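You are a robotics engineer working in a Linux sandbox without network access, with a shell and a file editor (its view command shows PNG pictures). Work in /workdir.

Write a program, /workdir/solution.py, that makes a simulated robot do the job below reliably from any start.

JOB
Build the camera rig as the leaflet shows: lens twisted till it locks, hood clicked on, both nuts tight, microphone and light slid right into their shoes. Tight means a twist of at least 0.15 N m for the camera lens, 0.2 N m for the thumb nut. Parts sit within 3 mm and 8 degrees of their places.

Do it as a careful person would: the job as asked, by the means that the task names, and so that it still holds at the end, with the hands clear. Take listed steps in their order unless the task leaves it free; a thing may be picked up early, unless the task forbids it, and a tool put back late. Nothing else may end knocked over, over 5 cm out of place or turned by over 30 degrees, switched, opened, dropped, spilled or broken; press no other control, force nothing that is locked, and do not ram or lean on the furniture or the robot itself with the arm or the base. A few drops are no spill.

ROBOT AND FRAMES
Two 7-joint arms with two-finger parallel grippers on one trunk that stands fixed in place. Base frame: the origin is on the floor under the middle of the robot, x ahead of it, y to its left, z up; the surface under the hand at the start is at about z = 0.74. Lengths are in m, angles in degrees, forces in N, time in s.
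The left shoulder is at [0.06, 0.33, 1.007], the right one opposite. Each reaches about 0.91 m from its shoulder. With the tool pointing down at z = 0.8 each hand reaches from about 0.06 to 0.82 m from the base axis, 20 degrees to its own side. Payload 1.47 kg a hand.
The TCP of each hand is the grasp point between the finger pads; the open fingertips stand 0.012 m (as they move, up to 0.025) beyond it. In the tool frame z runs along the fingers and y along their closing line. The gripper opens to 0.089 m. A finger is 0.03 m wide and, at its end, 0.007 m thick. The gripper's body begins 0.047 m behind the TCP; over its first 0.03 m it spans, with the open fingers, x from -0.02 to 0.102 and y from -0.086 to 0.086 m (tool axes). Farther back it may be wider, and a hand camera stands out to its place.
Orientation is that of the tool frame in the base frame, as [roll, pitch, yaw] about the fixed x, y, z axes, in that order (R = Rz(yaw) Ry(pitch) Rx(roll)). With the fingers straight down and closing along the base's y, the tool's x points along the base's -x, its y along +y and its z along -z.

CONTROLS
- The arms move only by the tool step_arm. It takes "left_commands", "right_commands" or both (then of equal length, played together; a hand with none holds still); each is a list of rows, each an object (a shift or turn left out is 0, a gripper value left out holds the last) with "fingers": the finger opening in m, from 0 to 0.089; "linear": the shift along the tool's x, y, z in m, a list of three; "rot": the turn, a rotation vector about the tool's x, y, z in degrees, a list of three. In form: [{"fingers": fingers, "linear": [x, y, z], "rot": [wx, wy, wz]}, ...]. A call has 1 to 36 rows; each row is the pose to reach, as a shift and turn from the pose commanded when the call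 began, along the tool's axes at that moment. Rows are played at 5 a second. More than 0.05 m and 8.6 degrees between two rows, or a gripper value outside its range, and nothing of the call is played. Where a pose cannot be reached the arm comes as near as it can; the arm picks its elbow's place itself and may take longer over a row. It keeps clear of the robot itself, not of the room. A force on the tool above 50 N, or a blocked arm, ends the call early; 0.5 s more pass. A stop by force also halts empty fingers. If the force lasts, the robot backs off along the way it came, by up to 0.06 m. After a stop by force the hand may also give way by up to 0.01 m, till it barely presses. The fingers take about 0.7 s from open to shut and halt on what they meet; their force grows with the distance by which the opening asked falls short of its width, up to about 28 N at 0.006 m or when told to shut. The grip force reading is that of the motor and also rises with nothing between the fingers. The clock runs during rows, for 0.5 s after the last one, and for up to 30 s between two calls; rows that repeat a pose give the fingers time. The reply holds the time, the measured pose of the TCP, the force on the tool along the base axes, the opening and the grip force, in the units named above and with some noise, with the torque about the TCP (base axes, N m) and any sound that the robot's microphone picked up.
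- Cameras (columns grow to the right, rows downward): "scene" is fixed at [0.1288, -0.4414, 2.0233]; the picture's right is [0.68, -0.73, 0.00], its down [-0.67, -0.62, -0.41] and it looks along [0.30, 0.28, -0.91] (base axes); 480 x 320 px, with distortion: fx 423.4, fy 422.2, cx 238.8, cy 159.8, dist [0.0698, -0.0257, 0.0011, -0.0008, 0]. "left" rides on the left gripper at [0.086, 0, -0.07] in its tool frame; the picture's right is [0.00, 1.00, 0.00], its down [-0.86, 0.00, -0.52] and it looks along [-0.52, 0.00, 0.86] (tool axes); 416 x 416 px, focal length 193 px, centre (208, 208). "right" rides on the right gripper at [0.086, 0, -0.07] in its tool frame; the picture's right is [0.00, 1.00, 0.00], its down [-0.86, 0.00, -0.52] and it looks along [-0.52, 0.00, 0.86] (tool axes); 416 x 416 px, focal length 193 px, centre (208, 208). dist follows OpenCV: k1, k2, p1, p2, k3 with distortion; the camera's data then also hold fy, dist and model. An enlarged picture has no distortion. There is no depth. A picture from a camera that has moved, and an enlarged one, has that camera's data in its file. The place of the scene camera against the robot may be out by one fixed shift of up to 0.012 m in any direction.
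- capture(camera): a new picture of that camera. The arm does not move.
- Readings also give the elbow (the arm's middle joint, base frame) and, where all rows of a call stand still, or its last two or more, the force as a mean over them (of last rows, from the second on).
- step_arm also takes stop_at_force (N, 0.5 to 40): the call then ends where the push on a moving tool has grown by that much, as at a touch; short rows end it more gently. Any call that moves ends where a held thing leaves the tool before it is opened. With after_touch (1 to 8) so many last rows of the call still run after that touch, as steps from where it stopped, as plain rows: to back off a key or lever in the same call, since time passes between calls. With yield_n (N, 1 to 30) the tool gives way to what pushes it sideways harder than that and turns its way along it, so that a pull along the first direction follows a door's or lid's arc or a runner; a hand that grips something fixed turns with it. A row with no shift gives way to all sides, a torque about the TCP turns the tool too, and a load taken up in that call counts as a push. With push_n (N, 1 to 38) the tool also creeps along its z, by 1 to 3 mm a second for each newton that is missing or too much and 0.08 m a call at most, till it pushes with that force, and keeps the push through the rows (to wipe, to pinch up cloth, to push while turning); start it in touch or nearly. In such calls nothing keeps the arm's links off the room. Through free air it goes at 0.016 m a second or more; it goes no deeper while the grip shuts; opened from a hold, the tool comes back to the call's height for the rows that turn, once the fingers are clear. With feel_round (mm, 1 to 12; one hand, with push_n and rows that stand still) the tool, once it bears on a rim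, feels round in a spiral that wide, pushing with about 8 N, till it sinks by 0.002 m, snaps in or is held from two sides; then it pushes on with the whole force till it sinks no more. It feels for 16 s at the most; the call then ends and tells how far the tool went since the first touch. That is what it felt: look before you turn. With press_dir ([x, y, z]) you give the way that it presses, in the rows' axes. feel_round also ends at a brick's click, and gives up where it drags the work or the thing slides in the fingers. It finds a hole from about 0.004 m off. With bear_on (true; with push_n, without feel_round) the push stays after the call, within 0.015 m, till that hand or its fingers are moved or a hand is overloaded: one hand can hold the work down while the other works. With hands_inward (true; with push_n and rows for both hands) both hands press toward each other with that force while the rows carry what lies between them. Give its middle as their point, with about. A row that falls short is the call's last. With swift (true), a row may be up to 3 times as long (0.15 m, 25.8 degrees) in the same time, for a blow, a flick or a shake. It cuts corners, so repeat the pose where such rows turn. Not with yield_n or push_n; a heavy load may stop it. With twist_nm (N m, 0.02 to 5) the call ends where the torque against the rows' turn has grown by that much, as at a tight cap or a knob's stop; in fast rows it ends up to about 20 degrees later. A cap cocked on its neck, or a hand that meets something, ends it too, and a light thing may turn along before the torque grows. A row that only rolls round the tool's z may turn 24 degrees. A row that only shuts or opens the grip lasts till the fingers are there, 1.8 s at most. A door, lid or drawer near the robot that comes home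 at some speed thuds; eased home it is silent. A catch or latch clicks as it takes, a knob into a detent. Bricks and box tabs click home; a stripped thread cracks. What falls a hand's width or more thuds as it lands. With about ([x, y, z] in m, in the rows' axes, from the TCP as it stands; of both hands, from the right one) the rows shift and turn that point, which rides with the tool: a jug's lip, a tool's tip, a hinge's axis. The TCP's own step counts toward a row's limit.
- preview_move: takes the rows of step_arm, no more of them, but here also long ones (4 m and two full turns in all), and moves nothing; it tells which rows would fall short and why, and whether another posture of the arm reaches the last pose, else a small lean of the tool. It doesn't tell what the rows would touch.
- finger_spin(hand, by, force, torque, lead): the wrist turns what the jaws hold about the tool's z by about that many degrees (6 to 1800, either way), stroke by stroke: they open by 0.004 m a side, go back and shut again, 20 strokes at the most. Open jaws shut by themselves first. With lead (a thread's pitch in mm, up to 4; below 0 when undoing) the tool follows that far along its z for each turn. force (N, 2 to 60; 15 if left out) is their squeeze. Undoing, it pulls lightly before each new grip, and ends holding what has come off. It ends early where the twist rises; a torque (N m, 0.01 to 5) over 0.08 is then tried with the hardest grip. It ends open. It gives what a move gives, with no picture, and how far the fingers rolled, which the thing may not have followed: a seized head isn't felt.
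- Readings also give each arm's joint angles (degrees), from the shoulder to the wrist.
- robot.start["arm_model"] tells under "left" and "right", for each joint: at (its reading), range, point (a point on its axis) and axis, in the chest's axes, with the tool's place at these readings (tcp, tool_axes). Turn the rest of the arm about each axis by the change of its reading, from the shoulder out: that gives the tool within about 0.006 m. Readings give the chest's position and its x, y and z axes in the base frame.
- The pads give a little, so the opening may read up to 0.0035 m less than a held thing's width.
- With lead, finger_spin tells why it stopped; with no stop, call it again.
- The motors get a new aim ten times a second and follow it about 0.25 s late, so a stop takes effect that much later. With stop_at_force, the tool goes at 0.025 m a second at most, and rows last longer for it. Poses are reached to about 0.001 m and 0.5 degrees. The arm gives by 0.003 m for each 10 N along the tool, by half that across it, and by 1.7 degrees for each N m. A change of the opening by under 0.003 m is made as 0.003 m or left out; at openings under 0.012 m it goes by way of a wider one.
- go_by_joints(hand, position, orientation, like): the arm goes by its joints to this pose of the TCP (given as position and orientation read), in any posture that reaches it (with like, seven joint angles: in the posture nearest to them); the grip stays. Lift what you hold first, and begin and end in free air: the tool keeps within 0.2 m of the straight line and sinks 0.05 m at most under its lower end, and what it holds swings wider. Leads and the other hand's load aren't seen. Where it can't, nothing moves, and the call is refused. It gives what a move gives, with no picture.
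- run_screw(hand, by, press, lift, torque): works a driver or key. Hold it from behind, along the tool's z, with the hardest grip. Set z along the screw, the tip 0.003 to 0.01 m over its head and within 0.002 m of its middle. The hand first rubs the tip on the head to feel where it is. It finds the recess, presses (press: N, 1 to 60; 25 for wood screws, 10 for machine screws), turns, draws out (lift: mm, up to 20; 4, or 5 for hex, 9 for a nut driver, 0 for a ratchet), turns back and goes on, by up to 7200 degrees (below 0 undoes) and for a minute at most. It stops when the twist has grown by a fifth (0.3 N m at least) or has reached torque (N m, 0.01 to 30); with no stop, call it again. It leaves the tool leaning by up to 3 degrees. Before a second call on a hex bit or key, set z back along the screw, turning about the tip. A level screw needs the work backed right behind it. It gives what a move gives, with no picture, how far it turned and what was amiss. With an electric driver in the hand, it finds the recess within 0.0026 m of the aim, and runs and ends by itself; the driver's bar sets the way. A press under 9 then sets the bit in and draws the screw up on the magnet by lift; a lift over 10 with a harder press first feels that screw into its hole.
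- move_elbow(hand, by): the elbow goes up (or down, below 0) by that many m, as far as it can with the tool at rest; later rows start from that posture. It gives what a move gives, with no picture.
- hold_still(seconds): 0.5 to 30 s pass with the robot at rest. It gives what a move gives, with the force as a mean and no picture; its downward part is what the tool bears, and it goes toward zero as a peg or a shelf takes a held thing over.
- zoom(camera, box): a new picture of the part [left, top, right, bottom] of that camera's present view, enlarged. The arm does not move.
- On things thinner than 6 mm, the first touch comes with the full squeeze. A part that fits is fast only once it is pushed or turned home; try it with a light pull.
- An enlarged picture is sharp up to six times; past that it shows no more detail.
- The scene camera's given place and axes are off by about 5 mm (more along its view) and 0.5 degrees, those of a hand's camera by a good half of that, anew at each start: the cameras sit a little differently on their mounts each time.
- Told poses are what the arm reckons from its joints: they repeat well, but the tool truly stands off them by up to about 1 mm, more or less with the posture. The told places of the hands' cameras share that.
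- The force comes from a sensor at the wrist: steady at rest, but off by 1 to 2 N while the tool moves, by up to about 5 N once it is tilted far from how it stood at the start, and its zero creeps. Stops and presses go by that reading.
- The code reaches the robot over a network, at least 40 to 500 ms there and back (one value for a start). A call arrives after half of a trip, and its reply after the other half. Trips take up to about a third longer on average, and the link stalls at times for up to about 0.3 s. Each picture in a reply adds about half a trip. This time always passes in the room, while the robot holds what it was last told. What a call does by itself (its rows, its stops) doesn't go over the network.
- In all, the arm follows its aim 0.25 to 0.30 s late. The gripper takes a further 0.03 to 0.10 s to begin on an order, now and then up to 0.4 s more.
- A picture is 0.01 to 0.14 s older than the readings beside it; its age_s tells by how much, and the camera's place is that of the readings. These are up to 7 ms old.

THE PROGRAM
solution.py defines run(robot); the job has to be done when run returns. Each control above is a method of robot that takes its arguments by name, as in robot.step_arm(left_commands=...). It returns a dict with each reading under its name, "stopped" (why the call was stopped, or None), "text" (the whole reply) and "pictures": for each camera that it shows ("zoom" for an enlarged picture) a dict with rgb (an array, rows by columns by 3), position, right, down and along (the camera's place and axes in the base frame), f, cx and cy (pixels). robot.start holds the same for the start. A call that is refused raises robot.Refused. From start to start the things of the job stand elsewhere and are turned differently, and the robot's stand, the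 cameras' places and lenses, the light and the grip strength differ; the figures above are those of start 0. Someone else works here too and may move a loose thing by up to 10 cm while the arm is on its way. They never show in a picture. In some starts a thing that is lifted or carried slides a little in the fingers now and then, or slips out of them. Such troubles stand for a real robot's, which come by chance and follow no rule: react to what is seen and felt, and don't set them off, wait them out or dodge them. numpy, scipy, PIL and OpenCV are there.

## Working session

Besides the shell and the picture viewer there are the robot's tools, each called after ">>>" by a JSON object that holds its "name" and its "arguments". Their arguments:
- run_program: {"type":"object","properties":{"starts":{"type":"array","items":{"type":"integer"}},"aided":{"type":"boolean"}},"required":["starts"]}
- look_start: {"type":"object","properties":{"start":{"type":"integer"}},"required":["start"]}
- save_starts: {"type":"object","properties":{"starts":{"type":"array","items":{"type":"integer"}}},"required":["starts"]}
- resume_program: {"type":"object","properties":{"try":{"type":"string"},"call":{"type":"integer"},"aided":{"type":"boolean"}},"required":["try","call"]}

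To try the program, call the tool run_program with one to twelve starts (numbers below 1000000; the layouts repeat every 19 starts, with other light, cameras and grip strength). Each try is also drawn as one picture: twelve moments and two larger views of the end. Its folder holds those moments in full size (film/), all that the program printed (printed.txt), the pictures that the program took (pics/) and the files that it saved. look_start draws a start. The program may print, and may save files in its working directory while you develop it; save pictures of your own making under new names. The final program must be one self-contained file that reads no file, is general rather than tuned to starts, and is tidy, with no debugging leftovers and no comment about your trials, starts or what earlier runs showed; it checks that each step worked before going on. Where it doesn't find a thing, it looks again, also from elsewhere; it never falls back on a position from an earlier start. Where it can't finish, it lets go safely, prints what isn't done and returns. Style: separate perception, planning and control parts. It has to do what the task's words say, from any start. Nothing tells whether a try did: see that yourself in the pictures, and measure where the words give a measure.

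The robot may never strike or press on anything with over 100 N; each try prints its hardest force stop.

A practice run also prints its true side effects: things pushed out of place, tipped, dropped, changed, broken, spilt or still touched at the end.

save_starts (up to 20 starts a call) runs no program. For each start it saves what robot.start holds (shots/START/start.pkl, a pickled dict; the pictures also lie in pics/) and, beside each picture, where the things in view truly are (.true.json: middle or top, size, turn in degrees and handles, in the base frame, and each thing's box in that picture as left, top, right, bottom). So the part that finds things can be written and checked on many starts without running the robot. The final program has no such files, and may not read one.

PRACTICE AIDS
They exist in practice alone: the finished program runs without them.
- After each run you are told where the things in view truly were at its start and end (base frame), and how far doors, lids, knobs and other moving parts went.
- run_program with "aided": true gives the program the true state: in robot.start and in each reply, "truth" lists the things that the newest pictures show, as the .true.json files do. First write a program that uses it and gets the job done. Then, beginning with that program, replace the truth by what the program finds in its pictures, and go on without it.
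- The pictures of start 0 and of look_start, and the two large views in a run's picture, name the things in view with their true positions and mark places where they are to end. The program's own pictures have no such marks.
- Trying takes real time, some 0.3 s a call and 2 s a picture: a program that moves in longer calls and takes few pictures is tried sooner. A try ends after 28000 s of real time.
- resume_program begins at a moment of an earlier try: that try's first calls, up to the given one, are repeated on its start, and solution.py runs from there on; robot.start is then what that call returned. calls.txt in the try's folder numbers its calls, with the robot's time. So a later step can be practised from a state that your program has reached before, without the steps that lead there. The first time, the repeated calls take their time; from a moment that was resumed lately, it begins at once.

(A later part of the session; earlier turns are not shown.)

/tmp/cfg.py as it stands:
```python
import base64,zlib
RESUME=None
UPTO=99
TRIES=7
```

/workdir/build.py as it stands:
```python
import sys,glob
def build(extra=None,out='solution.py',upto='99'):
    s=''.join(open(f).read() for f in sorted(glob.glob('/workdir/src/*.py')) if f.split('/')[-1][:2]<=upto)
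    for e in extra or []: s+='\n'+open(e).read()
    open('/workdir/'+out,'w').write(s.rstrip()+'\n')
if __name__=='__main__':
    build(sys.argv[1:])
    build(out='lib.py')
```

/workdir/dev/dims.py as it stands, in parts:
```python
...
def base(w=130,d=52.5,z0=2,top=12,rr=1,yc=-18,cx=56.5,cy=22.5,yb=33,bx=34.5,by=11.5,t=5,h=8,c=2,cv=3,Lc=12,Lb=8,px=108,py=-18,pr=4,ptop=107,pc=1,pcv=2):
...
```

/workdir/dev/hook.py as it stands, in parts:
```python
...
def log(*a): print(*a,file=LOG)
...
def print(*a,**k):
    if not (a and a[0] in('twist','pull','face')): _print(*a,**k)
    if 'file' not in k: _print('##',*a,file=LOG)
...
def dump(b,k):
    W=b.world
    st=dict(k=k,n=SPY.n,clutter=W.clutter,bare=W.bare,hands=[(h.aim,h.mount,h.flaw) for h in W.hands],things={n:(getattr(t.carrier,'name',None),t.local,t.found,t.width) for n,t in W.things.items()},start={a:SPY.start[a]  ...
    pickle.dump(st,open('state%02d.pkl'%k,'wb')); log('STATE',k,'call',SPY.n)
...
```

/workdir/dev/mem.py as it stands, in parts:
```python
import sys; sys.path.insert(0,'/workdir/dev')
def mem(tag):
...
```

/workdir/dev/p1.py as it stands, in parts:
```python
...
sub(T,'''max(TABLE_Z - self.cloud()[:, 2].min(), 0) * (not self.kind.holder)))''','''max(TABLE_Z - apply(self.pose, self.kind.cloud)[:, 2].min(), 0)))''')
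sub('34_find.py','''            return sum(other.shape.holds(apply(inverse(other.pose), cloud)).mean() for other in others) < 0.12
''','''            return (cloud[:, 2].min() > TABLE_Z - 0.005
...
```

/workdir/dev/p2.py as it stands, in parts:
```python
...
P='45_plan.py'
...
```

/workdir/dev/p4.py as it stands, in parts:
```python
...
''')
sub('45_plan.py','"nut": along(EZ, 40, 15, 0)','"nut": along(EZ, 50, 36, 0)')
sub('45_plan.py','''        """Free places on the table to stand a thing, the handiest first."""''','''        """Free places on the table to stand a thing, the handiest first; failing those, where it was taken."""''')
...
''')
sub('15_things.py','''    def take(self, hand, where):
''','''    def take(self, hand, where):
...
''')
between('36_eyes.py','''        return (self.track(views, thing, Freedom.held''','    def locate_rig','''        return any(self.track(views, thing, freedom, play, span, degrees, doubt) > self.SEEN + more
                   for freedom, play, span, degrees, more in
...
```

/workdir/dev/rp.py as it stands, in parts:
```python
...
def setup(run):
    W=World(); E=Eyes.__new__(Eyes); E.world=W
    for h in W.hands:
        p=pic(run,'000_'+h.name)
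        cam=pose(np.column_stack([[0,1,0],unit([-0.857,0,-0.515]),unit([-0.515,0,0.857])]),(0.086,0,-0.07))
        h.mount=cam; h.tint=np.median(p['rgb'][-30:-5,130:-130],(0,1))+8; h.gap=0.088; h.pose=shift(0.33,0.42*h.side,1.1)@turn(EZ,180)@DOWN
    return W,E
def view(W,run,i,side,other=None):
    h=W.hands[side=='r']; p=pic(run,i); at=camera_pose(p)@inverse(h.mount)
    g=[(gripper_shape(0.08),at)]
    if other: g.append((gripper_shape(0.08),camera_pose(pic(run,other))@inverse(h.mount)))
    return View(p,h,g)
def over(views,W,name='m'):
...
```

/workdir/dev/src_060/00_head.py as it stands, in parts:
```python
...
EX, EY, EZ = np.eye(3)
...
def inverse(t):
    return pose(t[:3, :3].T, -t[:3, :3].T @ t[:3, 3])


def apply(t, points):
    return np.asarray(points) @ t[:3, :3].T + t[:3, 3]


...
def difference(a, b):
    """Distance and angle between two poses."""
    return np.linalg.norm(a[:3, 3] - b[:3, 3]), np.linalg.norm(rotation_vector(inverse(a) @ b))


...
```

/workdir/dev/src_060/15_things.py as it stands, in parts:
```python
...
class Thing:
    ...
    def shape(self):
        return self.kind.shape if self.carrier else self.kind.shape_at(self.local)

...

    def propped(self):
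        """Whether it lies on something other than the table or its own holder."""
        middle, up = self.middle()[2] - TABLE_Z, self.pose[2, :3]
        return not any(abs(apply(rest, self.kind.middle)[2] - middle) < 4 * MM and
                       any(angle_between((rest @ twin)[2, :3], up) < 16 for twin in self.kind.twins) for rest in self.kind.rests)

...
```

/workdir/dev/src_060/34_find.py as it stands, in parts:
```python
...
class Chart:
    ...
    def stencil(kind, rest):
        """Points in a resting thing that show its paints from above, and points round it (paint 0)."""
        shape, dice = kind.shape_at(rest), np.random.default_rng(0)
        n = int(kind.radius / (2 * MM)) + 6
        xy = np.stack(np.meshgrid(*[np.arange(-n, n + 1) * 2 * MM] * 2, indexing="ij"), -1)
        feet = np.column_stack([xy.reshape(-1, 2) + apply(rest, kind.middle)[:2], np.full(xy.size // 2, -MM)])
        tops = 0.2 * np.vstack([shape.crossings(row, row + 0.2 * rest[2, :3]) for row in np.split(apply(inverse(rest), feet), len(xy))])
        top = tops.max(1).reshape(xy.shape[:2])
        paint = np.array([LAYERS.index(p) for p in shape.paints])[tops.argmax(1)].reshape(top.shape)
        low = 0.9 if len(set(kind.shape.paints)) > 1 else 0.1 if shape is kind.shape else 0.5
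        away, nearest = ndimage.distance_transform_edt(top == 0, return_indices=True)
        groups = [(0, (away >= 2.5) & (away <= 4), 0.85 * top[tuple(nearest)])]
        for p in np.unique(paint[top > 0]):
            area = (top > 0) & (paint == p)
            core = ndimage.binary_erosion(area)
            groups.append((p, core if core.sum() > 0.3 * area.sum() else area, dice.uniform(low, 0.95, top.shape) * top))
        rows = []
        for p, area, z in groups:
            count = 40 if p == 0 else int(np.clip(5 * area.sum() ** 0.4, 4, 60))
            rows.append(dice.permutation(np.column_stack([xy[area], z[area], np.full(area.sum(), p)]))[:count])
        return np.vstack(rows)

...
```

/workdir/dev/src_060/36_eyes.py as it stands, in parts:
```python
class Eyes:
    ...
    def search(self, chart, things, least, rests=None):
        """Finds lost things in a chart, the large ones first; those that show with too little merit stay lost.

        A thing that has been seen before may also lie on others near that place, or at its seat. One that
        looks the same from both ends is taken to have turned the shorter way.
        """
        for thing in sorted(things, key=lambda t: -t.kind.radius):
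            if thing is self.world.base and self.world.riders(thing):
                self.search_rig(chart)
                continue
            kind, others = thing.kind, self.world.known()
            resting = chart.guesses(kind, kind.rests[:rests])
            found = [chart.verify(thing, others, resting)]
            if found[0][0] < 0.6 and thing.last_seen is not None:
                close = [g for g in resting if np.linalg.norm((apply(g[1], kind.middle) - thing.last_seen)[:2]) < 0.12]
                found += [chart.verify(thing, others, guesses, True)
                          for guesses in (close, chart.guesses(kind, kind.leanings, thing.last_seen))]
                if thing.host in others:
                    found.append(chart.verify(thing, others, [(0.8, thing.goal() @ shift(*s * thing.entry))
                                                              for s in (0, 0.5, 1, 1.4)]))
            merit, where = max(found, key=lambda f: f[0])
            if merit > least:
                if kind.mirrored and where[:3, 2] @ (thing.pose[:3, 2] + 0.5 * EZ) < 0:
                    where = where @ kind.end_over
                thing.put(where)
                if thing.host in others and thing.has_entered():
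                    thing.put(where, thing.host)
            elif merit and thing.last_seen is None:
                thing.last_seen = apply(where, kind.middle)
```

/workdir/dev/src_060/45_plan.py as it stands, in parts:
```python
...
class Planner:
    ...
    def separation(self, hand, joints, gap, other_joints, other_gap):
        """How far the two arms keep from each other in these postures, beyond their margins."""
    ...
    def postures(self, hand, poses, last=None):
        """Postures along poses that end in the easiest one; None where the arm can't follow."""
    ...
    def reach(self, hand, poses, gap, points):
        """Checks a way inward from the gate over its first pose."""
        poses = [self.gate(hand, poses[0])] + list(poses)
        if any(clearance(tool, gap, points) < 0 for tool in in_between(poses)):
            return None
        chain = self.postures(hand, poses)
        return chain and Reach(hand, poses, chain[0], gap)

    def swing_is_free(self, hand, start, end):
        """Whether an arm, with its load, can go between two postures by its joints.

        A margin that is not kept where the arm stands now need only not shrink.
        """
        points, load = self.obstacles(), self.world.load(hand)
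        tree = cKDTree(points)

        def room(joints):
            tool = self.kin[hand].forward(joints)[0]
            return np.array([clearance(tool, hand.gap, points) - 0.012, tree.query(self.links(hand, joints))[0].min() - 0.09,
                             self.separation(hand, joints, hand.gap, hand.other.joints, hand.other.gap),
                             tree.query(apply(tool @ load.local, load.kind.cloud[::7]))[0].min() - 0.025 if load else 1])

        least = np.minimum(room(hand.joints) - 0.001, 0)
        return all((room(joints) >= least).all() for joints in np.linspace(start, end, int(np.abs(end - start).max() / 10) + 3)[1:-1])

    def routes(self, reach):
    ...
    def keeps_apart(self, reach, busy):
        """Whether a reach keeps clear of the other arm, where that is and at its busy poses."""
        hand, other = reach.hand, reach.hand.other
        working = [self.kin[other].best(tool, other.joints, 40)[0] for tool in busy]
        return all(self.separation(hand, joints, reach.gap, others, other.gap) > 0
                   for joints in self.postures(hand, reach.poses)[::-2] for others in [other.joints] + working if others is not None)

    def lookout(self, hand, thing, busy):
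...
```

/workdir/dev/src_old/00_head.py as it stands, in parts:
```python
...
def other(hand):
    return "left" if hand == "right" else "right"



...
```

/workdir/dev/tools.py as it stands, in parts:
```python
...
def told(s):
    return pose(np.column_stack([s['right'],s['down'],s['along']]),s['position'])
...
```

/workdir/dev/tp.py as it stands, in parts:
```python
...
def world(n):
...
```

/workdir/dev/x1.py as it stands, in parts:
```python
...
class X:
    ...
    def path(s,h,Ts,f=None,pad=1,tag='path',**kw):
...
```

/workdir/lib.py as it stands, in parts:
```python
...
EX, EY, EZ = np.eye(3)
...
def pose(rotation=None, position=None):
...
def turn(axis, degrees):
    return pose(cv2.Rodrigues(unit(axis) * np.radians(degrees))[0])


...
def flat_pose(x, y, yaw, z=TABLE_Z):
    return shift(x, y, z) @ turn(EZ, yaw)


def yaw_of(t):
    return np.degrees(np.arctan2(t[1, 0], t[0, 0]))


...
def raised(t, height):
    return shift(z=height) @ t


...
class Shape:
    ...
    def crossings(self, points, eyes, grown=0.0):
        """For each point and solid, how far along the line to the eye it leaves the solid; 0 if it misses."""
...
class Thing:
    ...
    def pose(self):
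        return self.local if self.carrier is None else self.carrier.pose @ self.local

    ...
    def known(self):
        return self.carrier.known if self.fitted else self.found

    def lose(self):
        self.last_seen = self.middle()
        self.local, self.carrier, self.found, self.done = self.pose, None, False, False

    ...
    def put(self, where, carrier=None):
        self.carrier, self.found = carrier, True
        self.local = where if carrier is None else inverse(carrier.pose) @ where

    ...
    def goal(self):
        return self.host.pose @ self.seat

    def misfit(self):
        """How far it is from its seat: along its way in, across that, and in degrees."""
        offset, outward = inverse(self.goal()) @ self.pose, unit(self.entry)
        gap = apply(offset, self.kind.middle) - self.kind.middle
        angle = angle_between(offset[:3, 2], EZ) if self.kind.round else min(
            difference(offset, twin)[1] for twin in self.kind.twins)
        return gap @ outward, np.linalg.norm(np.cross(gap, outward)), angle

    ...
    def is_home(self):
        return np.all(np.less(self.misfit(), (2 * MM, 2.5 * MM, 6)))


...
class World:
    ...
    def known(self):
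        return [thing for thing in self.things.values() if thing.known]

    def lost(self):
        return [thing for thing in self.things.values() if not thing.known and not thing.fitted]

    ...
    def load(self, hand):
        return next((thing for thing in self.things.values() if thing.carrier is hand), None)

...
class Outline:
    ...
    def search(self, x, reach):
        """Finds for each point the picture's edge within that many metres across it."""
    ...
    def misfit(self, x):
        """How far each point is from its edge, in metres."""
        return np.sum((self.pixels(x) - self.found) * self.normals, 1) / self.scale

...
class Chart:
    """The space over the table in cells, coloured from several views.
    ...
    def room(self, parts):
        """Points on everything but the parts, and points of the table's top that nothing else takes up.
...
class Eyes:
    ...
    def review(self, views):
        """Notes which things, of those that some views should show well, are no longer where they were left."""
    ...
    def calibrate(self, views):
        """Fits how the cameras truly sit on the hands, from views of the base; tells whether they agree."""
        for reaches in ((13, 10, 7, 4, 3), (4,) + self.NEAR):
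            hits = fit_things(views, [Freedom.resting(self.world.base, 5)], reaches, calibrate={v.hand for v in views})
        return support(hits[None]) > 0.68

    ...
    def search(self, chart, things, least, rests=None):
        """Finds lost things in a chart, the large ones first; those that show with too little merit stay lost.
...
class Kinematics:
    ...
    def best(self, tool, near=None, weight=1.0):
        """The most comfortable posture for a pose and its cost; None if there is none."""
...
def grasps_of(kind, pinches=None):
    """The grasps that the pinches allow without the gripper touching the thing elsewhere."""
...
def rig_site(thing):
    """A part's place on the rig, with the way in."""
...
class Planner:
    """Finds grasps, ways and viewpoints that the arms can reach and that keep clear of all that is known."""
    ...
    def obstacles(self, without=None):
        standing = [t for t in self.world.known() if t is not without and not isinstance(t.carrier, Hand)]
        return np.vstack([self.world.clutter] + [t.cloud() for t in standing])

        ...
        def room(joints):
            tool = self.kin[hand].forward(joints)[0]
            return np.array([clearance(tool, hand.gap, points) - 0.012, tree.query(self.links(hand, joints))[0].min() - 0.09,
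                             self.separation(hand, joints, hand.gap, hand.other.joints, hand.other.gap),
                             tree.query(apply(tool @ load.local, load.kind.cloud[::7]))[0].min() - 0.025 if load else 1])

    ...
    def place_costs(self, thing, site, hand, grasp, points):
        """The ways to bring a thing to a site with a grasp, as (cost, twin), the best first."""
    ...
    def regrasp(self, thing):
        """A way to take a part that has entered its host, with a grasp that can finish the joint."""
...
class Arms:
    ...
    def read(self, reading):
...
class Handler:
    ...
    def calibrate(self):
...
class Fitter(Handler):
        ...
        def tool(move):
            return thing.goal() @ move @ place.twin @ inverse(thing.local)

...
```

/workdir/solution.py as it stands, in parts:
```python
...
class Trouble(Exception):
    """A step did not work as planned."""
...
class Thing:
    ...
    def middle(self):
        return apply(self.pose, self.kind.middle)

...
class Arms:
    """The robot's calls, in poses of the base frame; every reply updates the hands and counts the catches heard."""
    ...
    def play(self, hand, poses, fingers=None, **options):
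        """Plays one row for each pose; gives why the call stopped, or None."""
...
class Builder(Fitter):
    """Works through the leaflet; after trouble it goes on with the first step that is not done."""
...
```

```bash
cd /workdir; cat > /tmp/r4.py <<'EOF'
import sys,pickle; sys.path.insert(0,'/workdir/dev')
from rp import *
run='060_start227'; W,E=setup(run)
st=pickle.load(open('/workdir/shots/18/start.pkl','rb')); P=Planner(W,st)
for h in W.hands: h.joints=P.homes[h].joints
views=[view(W,run,i,'l') for i in (4,6,8,11,13,15)]+[view(W,run,i,'r') for i in (19,21,24,26,28,31)]
W.base.put(flat_pose(0.679,-0.043,-84))
vs=[view(W,run,i,'r') for i in (34,36,39,42,44)]+[view(W,run,i,'l') for i in (48,51,53,56,58)]
print(E.calibrate(vs)); c=Chart(views); E.search(c,W.lost(),0.2,1); W.clutter,W.bare=c.room(W.known())
t=W.things['battery']; t.put(raised(t.goal(),0.05)); t.width=0.022; t.lose()
vs=[view(W,run,i,s) for i,s in((81,'l'),(83,'l'),(85,'l'),(90,'r'),(92,'r'))]
print([v.told[:3,3] for v in vs])
E.review(vs); E.search(Chart(vs,W.known()),W.lost(),0.33)
print(t.fitted,t.pose[:3,3]*1000,yaw_of(t.pose),yaw_of(t.goal()),np.array(t.misfit())*(1000,1000,1),t.is_home())
pickle.dump(({n:(getattr(x.carrier,'name',None),x.local) for n,x in W.things.items()},W.clutter,W.bare),open('/tmp/w227.pkl','wb'))
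print(P.regrasp(t))
points=P.obstacles(t)
for h in W.hands:
  for g in grasps_of(t.kind):
    o=P.place_costs(t,rig_site(t),h,g,points)
    if o: print(h.name,g.width,g.tool[:3,3],[(round(c,1),round(yaw_of(w))) for c,w in o])
t.put(t.pose@turn(EZ,180),t.host); print('flipped',P.regrasp(t))
over(vs[:3],W)
EOF
python3 /tmp/r4.py
```

```text
True
[array([0.58, 0.07, 1.1 ]), array([0.74, 0.07, 1.1 ]), array([ 0.67, -0.04,  1.1 ]), array([ 0.74, -0.15,  1.1 ]), array([ 0.58, -0.15,  1.1 ])]
True [709.58 -39.94 753.33] 96.28123089991338 -83.67852823524225 [-0.21  0.59  0.38] True
None
left 0.022 [-0.01  0.    0.05] [(np.float64(0.2), 0)]
left 0.022 [-0.01  0.    0.05] [(np.float64(0.2), 0)]
left 0.022 [-0.    0.    0.05] [(np.float64(0.7), 0)]
left 0.022 [-0.    0.    0.05] [(np.float64(0.7), 0)]
left 0.022 [0.   0.   0.05] [(np.float64(0.7), 180)]
left 0.022 [0.   0.   0.05] [(np.float64(0.7), 180)]
left 0.022 [0.01 0.   0.05] [(np.float64(0.2), 180)]
left 0.022 [0.01 0.   0.05] [(np.float64(0.2), 180)]
left 0.068 [0.   0.01 0.04] [(np.float64(1.4), 180)]
left 0.068 [0.   0.01 0.04] [(np.float64(0.8), 180)]
left 0.068 [0.   0.01 0.04] [(np.float64(0.8), 180)]
left 0.068 [0.   0.01 0.04] [(np.float64(0.3), 180)]
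left 0.068 [0.   0.01 0.04] [(np.float64(0.3), 180)]
left 0.068 [0.   0.   0.04] [(np.float64(0.1), 180)]
left 0.068 [0.   0.   0.04] [(np.float64(0.1), 180)]
left 0.068 [ 0.   -0.    0.04] [(np.float64(0.1), 0)]
left 0.068 [ 0.   -0.    0.04] [(np.float64(0.1), 0)]
left 0.068 [ 0.   -0.01  0.04] [(np.float64(0.3), 0)]
left 0.068 [ 0.   -0.01  0.04] [(np.float64(0.3), 0)]
left 0.068 [ 0.   -0.01  0.04] [(np.float64(0.8), 0)]
left 0.068 [ 0.   -0.01  0.04] [(np.float64(0.8), 0)]
left 0.068 [ 0.   -0.01  0.04] [(np.float64(1.4), 0)]
left 0.068 [0.   0.01 0.03] [(np.float64(1.8), 180)]
left 0.068 [0.   0.01 0.03] [(np.float64(2.3), 180)]
left 0.068 [0.   0.01 0.04] [(np.float64(0.8), 180)]
left 0.068 [0.   0.01 0.03] [(np.float64(1.3), 180)]
left 0.068 [0.   0.01 0.04] [(np.float64(0.8), 180)]
left 0.068 [0.   0.01 0.03] [(np.float64(1.3), 180)]
left 0.068 [0.   0.01 0.04] [(np.float64(0.3), 180)]
left 0.068 [0.   0.01 0.04] [(np.float64(0.4), 180)]
left 0.068 [0.   0.01 0.04] [(np.float64(0.3), 180)]
left 0.068 [0.   0.01 0.04] [(np.float64(0.4), 180)]
left 0.068 [0.   0.   0.04] [(np.float64(0.1), 180)]
left 0.068 [0.   0.   0.04] [(np.float64(0.1), 180)]
left 0.068 [0.   0.   0.04] [(np.float64(0.1), 180)]
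left 0.068 [0.   0.   0.04] [(np.float64(0.1), 180)]
left 0.068 [ 0.   -0.    0.04] [(np.float64(0.1), 0)]
left 0.068 [ 0.   -0.    0.04] [(np.float64(0.1), 0)]
left 0.068 [ 0.   -0.    0.04] [(np.float64(0.1), 0)]
left 0.068 [ 0.   -0.    0.04] [(np.float64(0.1), 0)]
left 0.068 [ 0.   -0.01  0.04] [(np.float64(0.3), 0)]
left 0.068 [ 0.   -0.01  0.04] [(np.float64(0.4), 0)]
left 0.068 [ 0.   -0.01  0.04] [(np.float64(0.3), 0)]
left 0.068 [ 0.   -0.01  0.04] [(np.float64(0.4), 0)]
left 0.068 [ 0.   -0.01  0.04] [(np.float64(0.8), 0)]
left 0.068 [ 0.   -0.01  0.03] [(np.float64(1.3), 0)]
left 0.068 [ 0.   -0.01  0.04] [(np.float64(0.8), 0)]
left 0.068 [ 0.   -0.01  0.03] [(np.float64(1.3), 0)]
left 0.068 [ 0.   -0.01  0.03] [(np.float64(1.8), 0)]
left 0.068 [ 0.   -0.01  0.03] [(np.float64(2.3), 0)]
right 0.022 [-0.01  0.    0.05] [(np.float64(0.2), 180)]
right 0.022 [-0.01  0.    0.05] [(np.float64(0.2), 180)]
right 0.022 [-0.    0.    0.05] [(np.float64(0.1), 180)]
right 0.022 [-0.    0.    0.05] [(np.float64(0.1), 180)]
right 0.022 [0.   0.   0.05] [(np.float64(1.0), 0), (np.float64(1.0), 180)]
right 0.022 [0.   0.   0.05] [(np.float64(1.0), 0), (np.float64(1.0), 180)]
right 0.022 [0.   0.   0.05] [(np.float64(0.1), 0)]
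right 0.022 [0.   0.   0.05] [(np.float64(0.1), 0)]
right 0.022 [0.01 0.   0.05] [(np.float64(0.2), 0)]
right 0.022 [0.01 0.   0.05] [(np.float64(0.2), 0)]
right 0.068 [0.   0.01 0.04] [(np.float64(1.8), 180)]
right 0.068 [0.   0.01 0.04] [(np.float64(1.0), 180)]
right 0.068 [0.   0.01 0.04] [(np.float64(1.0), 180)]
right 0.068 [0.   0.01 0.04] [(np.float64(0.3), 180)]
right 0.068 [0.   0.01 0.04] [(np.float64(0.3), 180)]
right 0.068 [0.   0.   0.04] [(np.float64(0.1), 180)]
right 0.068 [0.   0.   0.04] [(np.float64(0.2), 180)]
right 0.068 [0.   0.   0.04] [(np.float64(0.9), 180), (np.float64(1.7), 0)]
right 0.068 [0.   0.   0.04] [(np.float64(0.9), 0), (np.float64(1.7), 180)]
right 0.068 [ 0.   -0.    0.04] [(np.float64(0.2), 0)]
right 0.068 [ 0.   -0.    0.04] [(np.float64(0.1), 0)]
right 0.068 [ 0.   -0.01  0.04] [(np.float64(0.3), 0)]
right 0.068 [ 0.   -0.01  0.04] [(np.float64(0.3), 0)]
right 0.068 [ 0.   -0.01  0.04] [(np.float64(1.0), 0)]
right 0.068 [ 0.   -0.01  0.04] [(np.float64(1.0), 0)]
right 0.068 [ 0.   -0.01  0.04] [(np.float64(1.8), 0)]
right 0.068 [0.   0.01 0.03] [(np.float64(2.3), 180)]
right 0.068 [0.   0.01 0.03] [(np.float64(2.7), 180)]
right 0.068 [0.   0.01 0.04] [(np.float64(1.1), 180)]
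right 0.068 [0.   0.01 0.03] [(np.float64(1.6), 180)]
right 0.068 [0.   0.01 0.04] [(np.float64(1.1), 180)]
right 0.068 [0.   0.01 0.03] [(np.float64(1.6), 180)]
right 0.068 [0.   0.01 0.04] [(np.float64(0.3), 180)]
right 0.068 [0.   0.01 0.04] [(np.float64(0.4), 180)]
right 0.068 [0.   0.01 0.04] [(np.float64(0.3), 180)]
right 0.068 [0.   0.01 0.04] [(np.float64(0.4), 180)]
right 0.068 [0.   0.   0.04] [(np.float64(0.1), 180)]
right 0.068 [0.   0.   0.04] [(np.float64(0.1), 180)]
right 0.068 [0.   0.   0.04] [(np.float64(0.2), 180)]
right 0.068 [0.   0.   0.04] [(np.float64(0.2), 180)]
right 0.068 [0.   0.   0.04] [(np.float64(0.9), 180), (np.float64(1.6), 0)]
right 0.068 [0.   0.   0.04] [(np.float64(0.8), 180), (np.float64(1.6), 0)]
right 0.068 [0.   0.   0.04] [(np.float64(0.9), 0), (np.float64(1.6), 180)]
right 0.068 [0.   0.   0.04] [(np.float64(0.8), 0), (np.float64(1.6), 180)]
right 0.068 [ 0.   -0.    0.04] [(np.float64(0.2), 0)]
right 0.068 [ 0.   -0.    0.04] [(np.float64(0.2), 0)]
right 0.068 [ 0.   -0.    0.04] [(np.float64(0.1), 0)]
right 0.068 [ 0.   -0.    0.04] [(np.float64(0.1), 0)]
right 0.068 [ 0.   -0.01  0.04] [(np.float64(0.3), 0)]
right 0.068 [ 0.   -0.01  0.04] [(np.float64(0.4), 0)]
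right 0.068 [ 0.   -0.01  0.04] [(np.float64(0.3), 0)]
right 0.068 [ 0.   -0.01  0.04] [(np.float64(0.4), 0)]
right 0.068 [ 0.   -0.01  0.04] [(np.float64(1.1), 0)]
right 0.068 [ 0.   -0.01  0.03] [(np.float64(1.6), 0)]
right 0.068 [ 0.   -0.01  0.04] [(np.float64(1.1), 0)]
right 0.068 [ 0.   -0.01  0.03] [(np.float64(1.6), 0)]
right 0.068 [ 0.   -0.01  0.03] [(np.float64(2.3), 0)]
right 0.068 [ 0.   -0.01  0.03] [(np.float64(2.7), 0)]
flipped <lib.Reach object at 0x7f4987517b10>
```

View /workdir/pics/m.png

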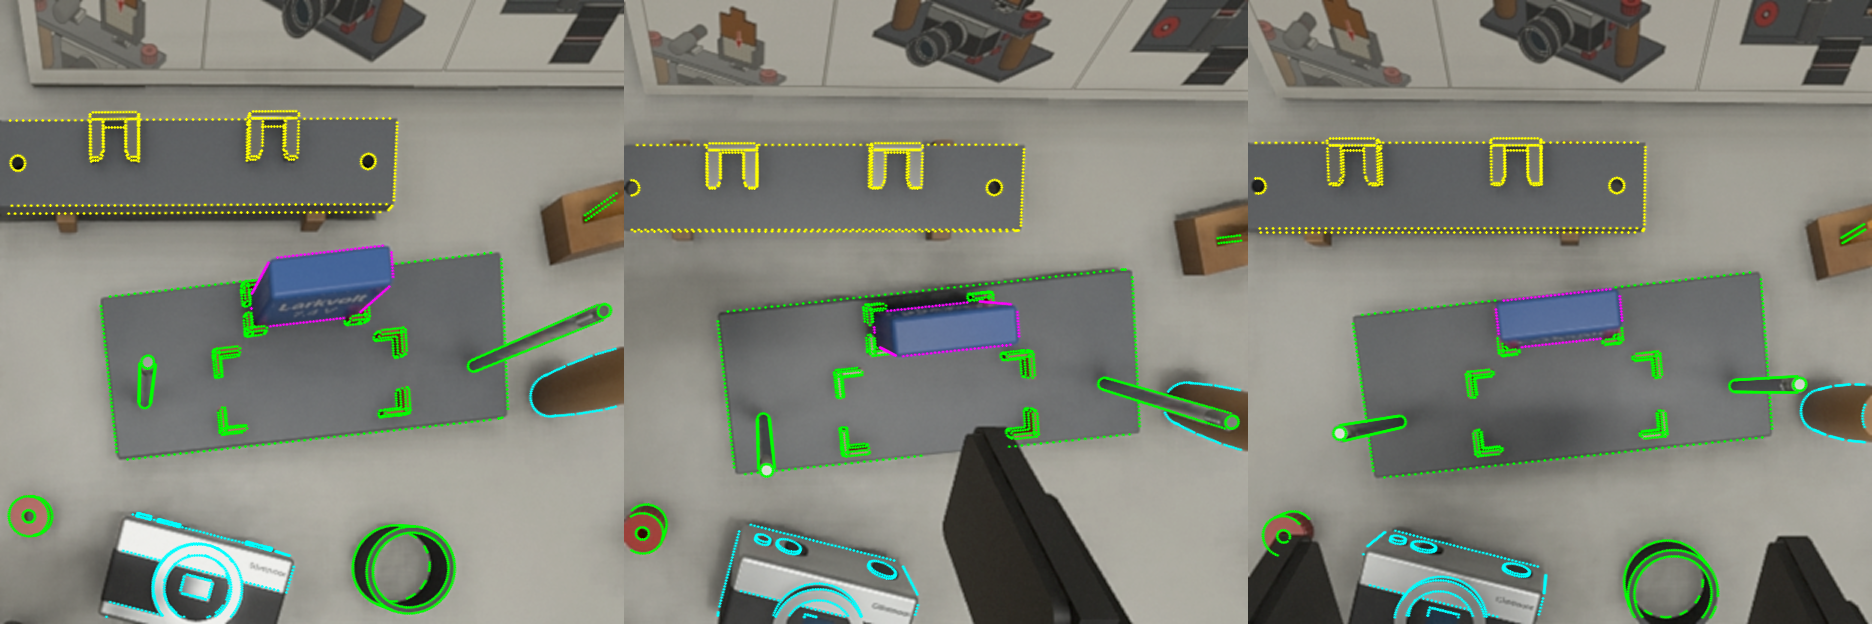

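```bash
cd /workdir; grep -n "def yaw_of" -A4 src/00_head.py; cat > /tmp/p.py <<'EOF'
def sub(f,a,b):
    p='/workdir/src/'+f; s=open(p).read(); assert s.count(a)==1,(f,a,s.count(a)); open(p,'w').write(s.replace(a,b))
sub('15_things.py','''    def propped(self):
''','''    def lodge(self):
        """Notes that it has entered its host; of the poses that are all the same, that nearest its seat is kept."""
        period = 1 if self.kind.round else 360 / self.kind.fold
        spin = period * round(yaw_of(inverse(self.pose) @ self.goal()) / period)
        self.put(self.pose @ turn(EZ, spin), self.host)

    def propped(self):
''')
sub('36_eyes.py','''                    thing.put(where, thing.host)
''','''                    thing.lodge()
''')
sub('34_find.py','''        tops = 0.2 * np.vstack([shape.crossings(row, row + 0.2 * rest[2, :3]) for row in np.split(apply(inverse(rest), feet), len(xy))])
''','''        feet = np.split(apply(inverse(rest), feet), len(xy))
        tops = 0.2 * np.vstack([shape.crossings(row, row + 0.2 * rest[2, :3]) for row in feet])
''')
sub('45_plan.py','''        return all((room(joints) >= least).all() for joints in np.linspace(start, end, int(np.abs(end - start).max() / 10) + 3)[1:-1])
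''','''        steps = int(np.abs(end - start).max() / 10) + 3
        return all((room(joints) >= least).all() for joints in np.linspace(start, end, steps)[1:-1])
''')
sub('45_plan.py','''        working = [self.kin[other].best(tool, other.joints, 40)[0] for tool in busy]
        return all(self.separation(hand, joints, reach.gap, others, other.gap) > 0
                   for joints in self.postures(hand, reach.poses)[::-2] for others in [other.joints] + working if others is not None)
''','''        working = [other.joints] + [self.kin[other].best(tool, other.joints, 40)[0] for tool in busy]
        return all(self.separation(hand, joints, reach.gap, others, other.gap) > 0
                   for joints in self.postures(hand, reach.poses)[::-2] for others in working if others is not None)
''')
EOF
python3 /tmp/p.py && python3 build.py; sed -i 's/^    if o: print.*$/    pass/' /tmp/r4.py; cat >> /tmp/r4.py <<'EOF'
for x in W.things.values():
    if x.host:
        o=[]
        for a in (0,180,77,-130):
            if a and not (x.kind.round or x.kind.fold==2 and a==180): continue
            x.put(x.goal()@turn(EZ,a+2)@turn(EX,2)); x.lodge(); o.append(round(difference(x.pose,x.goal())[1],1))
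        t0=time.time(); r=P.regrasp(x); print(x.name,o,bool(r),'%.0fs'%(time.time()-t0)); x.put(x.goal(),x.host)
EOF
python3 /tmp/r4.py; cat dev/x12.py; cat dev/mk.py
```

```text
99:def yaw_of(t):
100-    return np.degrees(np.arctan2(t[1, 0], t[0, 0]))
101-
102-
103-def wrap(angle, period=360.0):
True
[array([0.58, 0.07, 1.1 ]), array([0.74, 0.07, 1.1 ]), array([ 0.67, -0.04,  1.1 ]), array([ 0.74, -0.15,  1.1 ]), array([ 0.58, -0.15,  1.1 ])]
True [709.58 -39.94 753.33] -83.71876910008784 -83.67852823518204 [-0.21  0.59  0.38] True
<lib.Reach object at 0x7f977dddfc50>
flipped None
battery [np.float64(2.8), np.float64(2.8)] True 1s
camera [np.float64(2.8)] True 0s
lens [np.float64(2.0), np.float64(2.0), np.float64(2.0), np.float64(2.0)] True 1s
hood [np.float64(2.0), np.float64(2.0), np.float64(2.0), np.float64(2.0)] True 0s
left grip [np.float64(2.0), np.float64(2.0), np.float64(2.0), np.float64(2.0)] True 2s
right grip [np.float64(2.0), np.float64(2.0), np.float64(2.0), np.float64(2.0)] True 1s
bar [np.float64(2.8)] True 3s
left nut [np.float64(2.0), np.float64(2.0), np.float64(2.0), np.float64(2.0)] True 0s
right nut [np.float64(2.0), np.float64(2.0), np.float64(2.0), np.float64(2.0)] True 0s
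microphone [np.float64(2.8)] True 1s
light [np.float64(2.8)] True 1s
filter [np.float64(2.8), np.float64(2.8)] True 1s
# lab: any part falls at a random moment of its carry
DROPPED=set(); DICE=np.random.default_rng(); B=[]
_i=Builder.__init__
def ini(self,r):
    _i(self,r); B.append(self); names=['left grip','bar','left nut','right nut','microphone','light','filter']
    self.who=list(DICE.choice(names,4,replace=False)); log('TO DROP',self.who)
Builder.__init__=ini
def drop(hand):
    b=B[0]; t=b.world.load(hand); DROPPED.add(t.name)
    log('DROP',t.name,t.middle()*1000,'in base',apply(inverse(b.world.base.pose),t.middle())*1000)
    b.arms.play(hand,[hand.aim]*2,min(hand.gap+0.014,0.089))
    t.lose(); raise Trouble('DROP')
_g=Arms.glide
def gl(self,hand,poses,**k):
    f1,f2=sys._getframe(1).f_code.co_name,sys._getframe(2).f_code.co_name
    W=SPY.W; t=W.load(hand)
    if f1=='carry' and f2=='lined_up' and t.name in B[0].who and t.name not in DROPPED:
        ps=in_between([hand.aim]+poses,0.01,4); i=int(len(ps)*DICE.uniform(0.3,0.95))
        _g(self,hand,ps[min(1,i):i+1:2][:-1]+[ps[i]],**k)
        drop(hand)
    return _g(self,hand,poses,**k)
Arms.glide=gl
import sys,glob,pickle
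sys.path.insert(0,'/workdir')
from build import build
a=dict(x.split('=') for x in sys.argv[1:])
res=None
if 'from' in a:
    r,k=a['from'].split(':'); d=glob.glob(f'/workdir/runs/{r}*')[0]; st=pickle.load(open(f'{d}/state{int(k):02d}.pkl','rb'))
    for p in st['start']['pictures'].values(): p['rgb']=[0]*len(p['rgb'])
    st['bare']=st['bare'].astype('float32'); st['clutter']=st['clutter'].astype('float32')
    res=pickle.dumps(st); print('resume',d.split('/')[-1],'call',st['n'])
open('/tmp/cfg.py','w').write(f"import base64,zlib\nRESUME={'zlib.decompress(base64.b64decode(%r))'%__import__('base64').b64encode(__import__('zlib').compress(res)) if res else None}\nUPTO={a.get('upto',99)}\nTRIES={a.get('tries',6)}\n")
build(['/tmp/cfg.py','/workdir/dev/hook.py']+(['/workdir/dev/'+a['x']] if 'x' in a else [])); build(out='lib.py')
```

```bash
cd /workdir; cp solution.py dev/solution_061.py; rm -rf dev/src_061; cp -r src dev/src_061; cat > dev/x13.py <<'EOF'
# lab: a part falls when it is right over its place
DROPPED=set(); DICE=np.random.default_rng(); B=[]
_i=Builder.__init__
def ini(self,r):
    _i(self,r); B.append(self)
    self.who=list(DICE.choice(['battery','camera'],1))+list(DICE.choice(['left grip','right grip','bar'],1))+list(DICE.choice(['left nut','right nut'],1))+list(DICE.choice(['microphone','light','filter'],1)); log('TO DROP',self.who)
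Builder.__init__=ini
def drop(hand):
    b=B[0]; t=b.world.load(hand); DROPPED.add(t.name)
    log('DROP',t.name,t.middle()*1000,'in base',apply(inverse(b.world.base.pose),t.middle())*1000)
    b.arms.play(hand,[hand.aim]*2,min(hand.gap+0.014,0.089))
    t.lose(); raise Trouble('DROP')
_g=Arms.glide
def gl(self,hand,poses,**k):
    f1,f2=sys._getframe(1).f_code.co_name,sys._getframe(2).f_code.co_name
    W=SPY.W; t=W.load(hand); r=_g(self,hand,poses,**k)
    if f1=='carry' and f2=='lined_up' and t.name in B[0].who and t.name not in DROPPED: drop(hand)
    return r
Arms.glide=gl
class Stop(BaseException): pass
_cl=clearance; N=[0]
def clearance(*a,**k):
    N[0]+=1
    if N[0]%500==0 and time.process_time()>650: log('CPU LIMIT'); raise Stop()
    return _cl(*a,**k)
_run=run
def run(robot):
    try: _run(robot)
    except Stop: print('CPU LIMIT')
EOF
python3 dev/mk.py x=x13.py tries=7; tail -45 dev/hook.py | cut -c1-160
```

```text
def tr(self,thing,*a):
    r=_tr(self,thing,*a)
    if sys._getframe(1).f_code.co_name=='bring': log('       plan',thing.name,r and [(x.hand.name,'tilt %.0f'%angle_between(x.poses[-1][:3,2],-EZ),'tcp',x.grasp
    return r
Planner.transfer=tr
_lw=Planner.low_ways
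def lw(self,hand,target):
    n=0
    for w in _lw(self,hand,target):
        n+=1; log('       low way',[round(p[2,3]*1000) for p in [hand.aim]+w],'turn %.0f'%difference(hand.aim,target)[1]); yield w
    log('       NO LOW WAY after',n)
Planner.low_ways=lw
def dump(b,k):
    W=b.world
    st=dict(k=k,n=SPY.n,clutter=W.clutter,bare=W.bare,hands=[(h.aim,h.mount,h.flaw) for h in W.hands],things={n:(getattr(t.carrier,'name',None),t.local,t.found,
    pickle.dump(st,open('state%02d.pkl'%k,'wb')); log('STATE',k,'call',SPY.n)
def restore(b,st):
    W=b.world; W.clutter,W.bare=st['clutter'],st['bare']
    for h,v in zip(W.hands,st['hands']): h.aim,h.mount,h.flaw=v
    for n,(c,l,f,w) in st['things'].items():
        t=W.things[n]; t.carrier=W.things.get(c) or {h.name:h for h in W.hands}.get(c); t.local,t.found,t.width=l,f,w
        if t.fitted: t.local=t.seat; t.done=True
    b.way_made=st['k']>3
def run(robot):
    global SPY
    st=pickle.loads(RESUME) if RESUME else None
    SPY=Spy(robot,st['n'] if st else 0)
    if st: SPY.start={**robot.start,**st['start']}
    b=Builder(SPY); SPY.W=b.world; b.TRIES=TRIES
    t0=time.time()
    try:
        if st: restore(b,st)
        else: b.survey(); b.base_site=b.planner.base_site(); b.world.lost() and print('lost',[t.name for t in b.world.lost()])
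        order=['place_base','battery','camera','make_way']+[t.name for t,_ in b.leaflet[2:]]; seen=set()
        while step:=b.next_step() or b.inspect():
            k=order.index(step[1].__name__ if step[0] is b.world.base else step[0].name)
            if k not in seen: seen.add(k); dump(b,k)
            if k>=UPTO: break
            b.work(*step)
        else:
            dump(b,14); b.leave(); print('BUILT')
        if 'extra' in globals(): extra(b)
    except Trouble as e: print('GAVE UP',e); b.leave()
    except Exception: print('CRASH',traceback.format_exc()[-600:])
    print('real %.0f cpu %.0f'%(time.time()-t0,time.process_time()))
```

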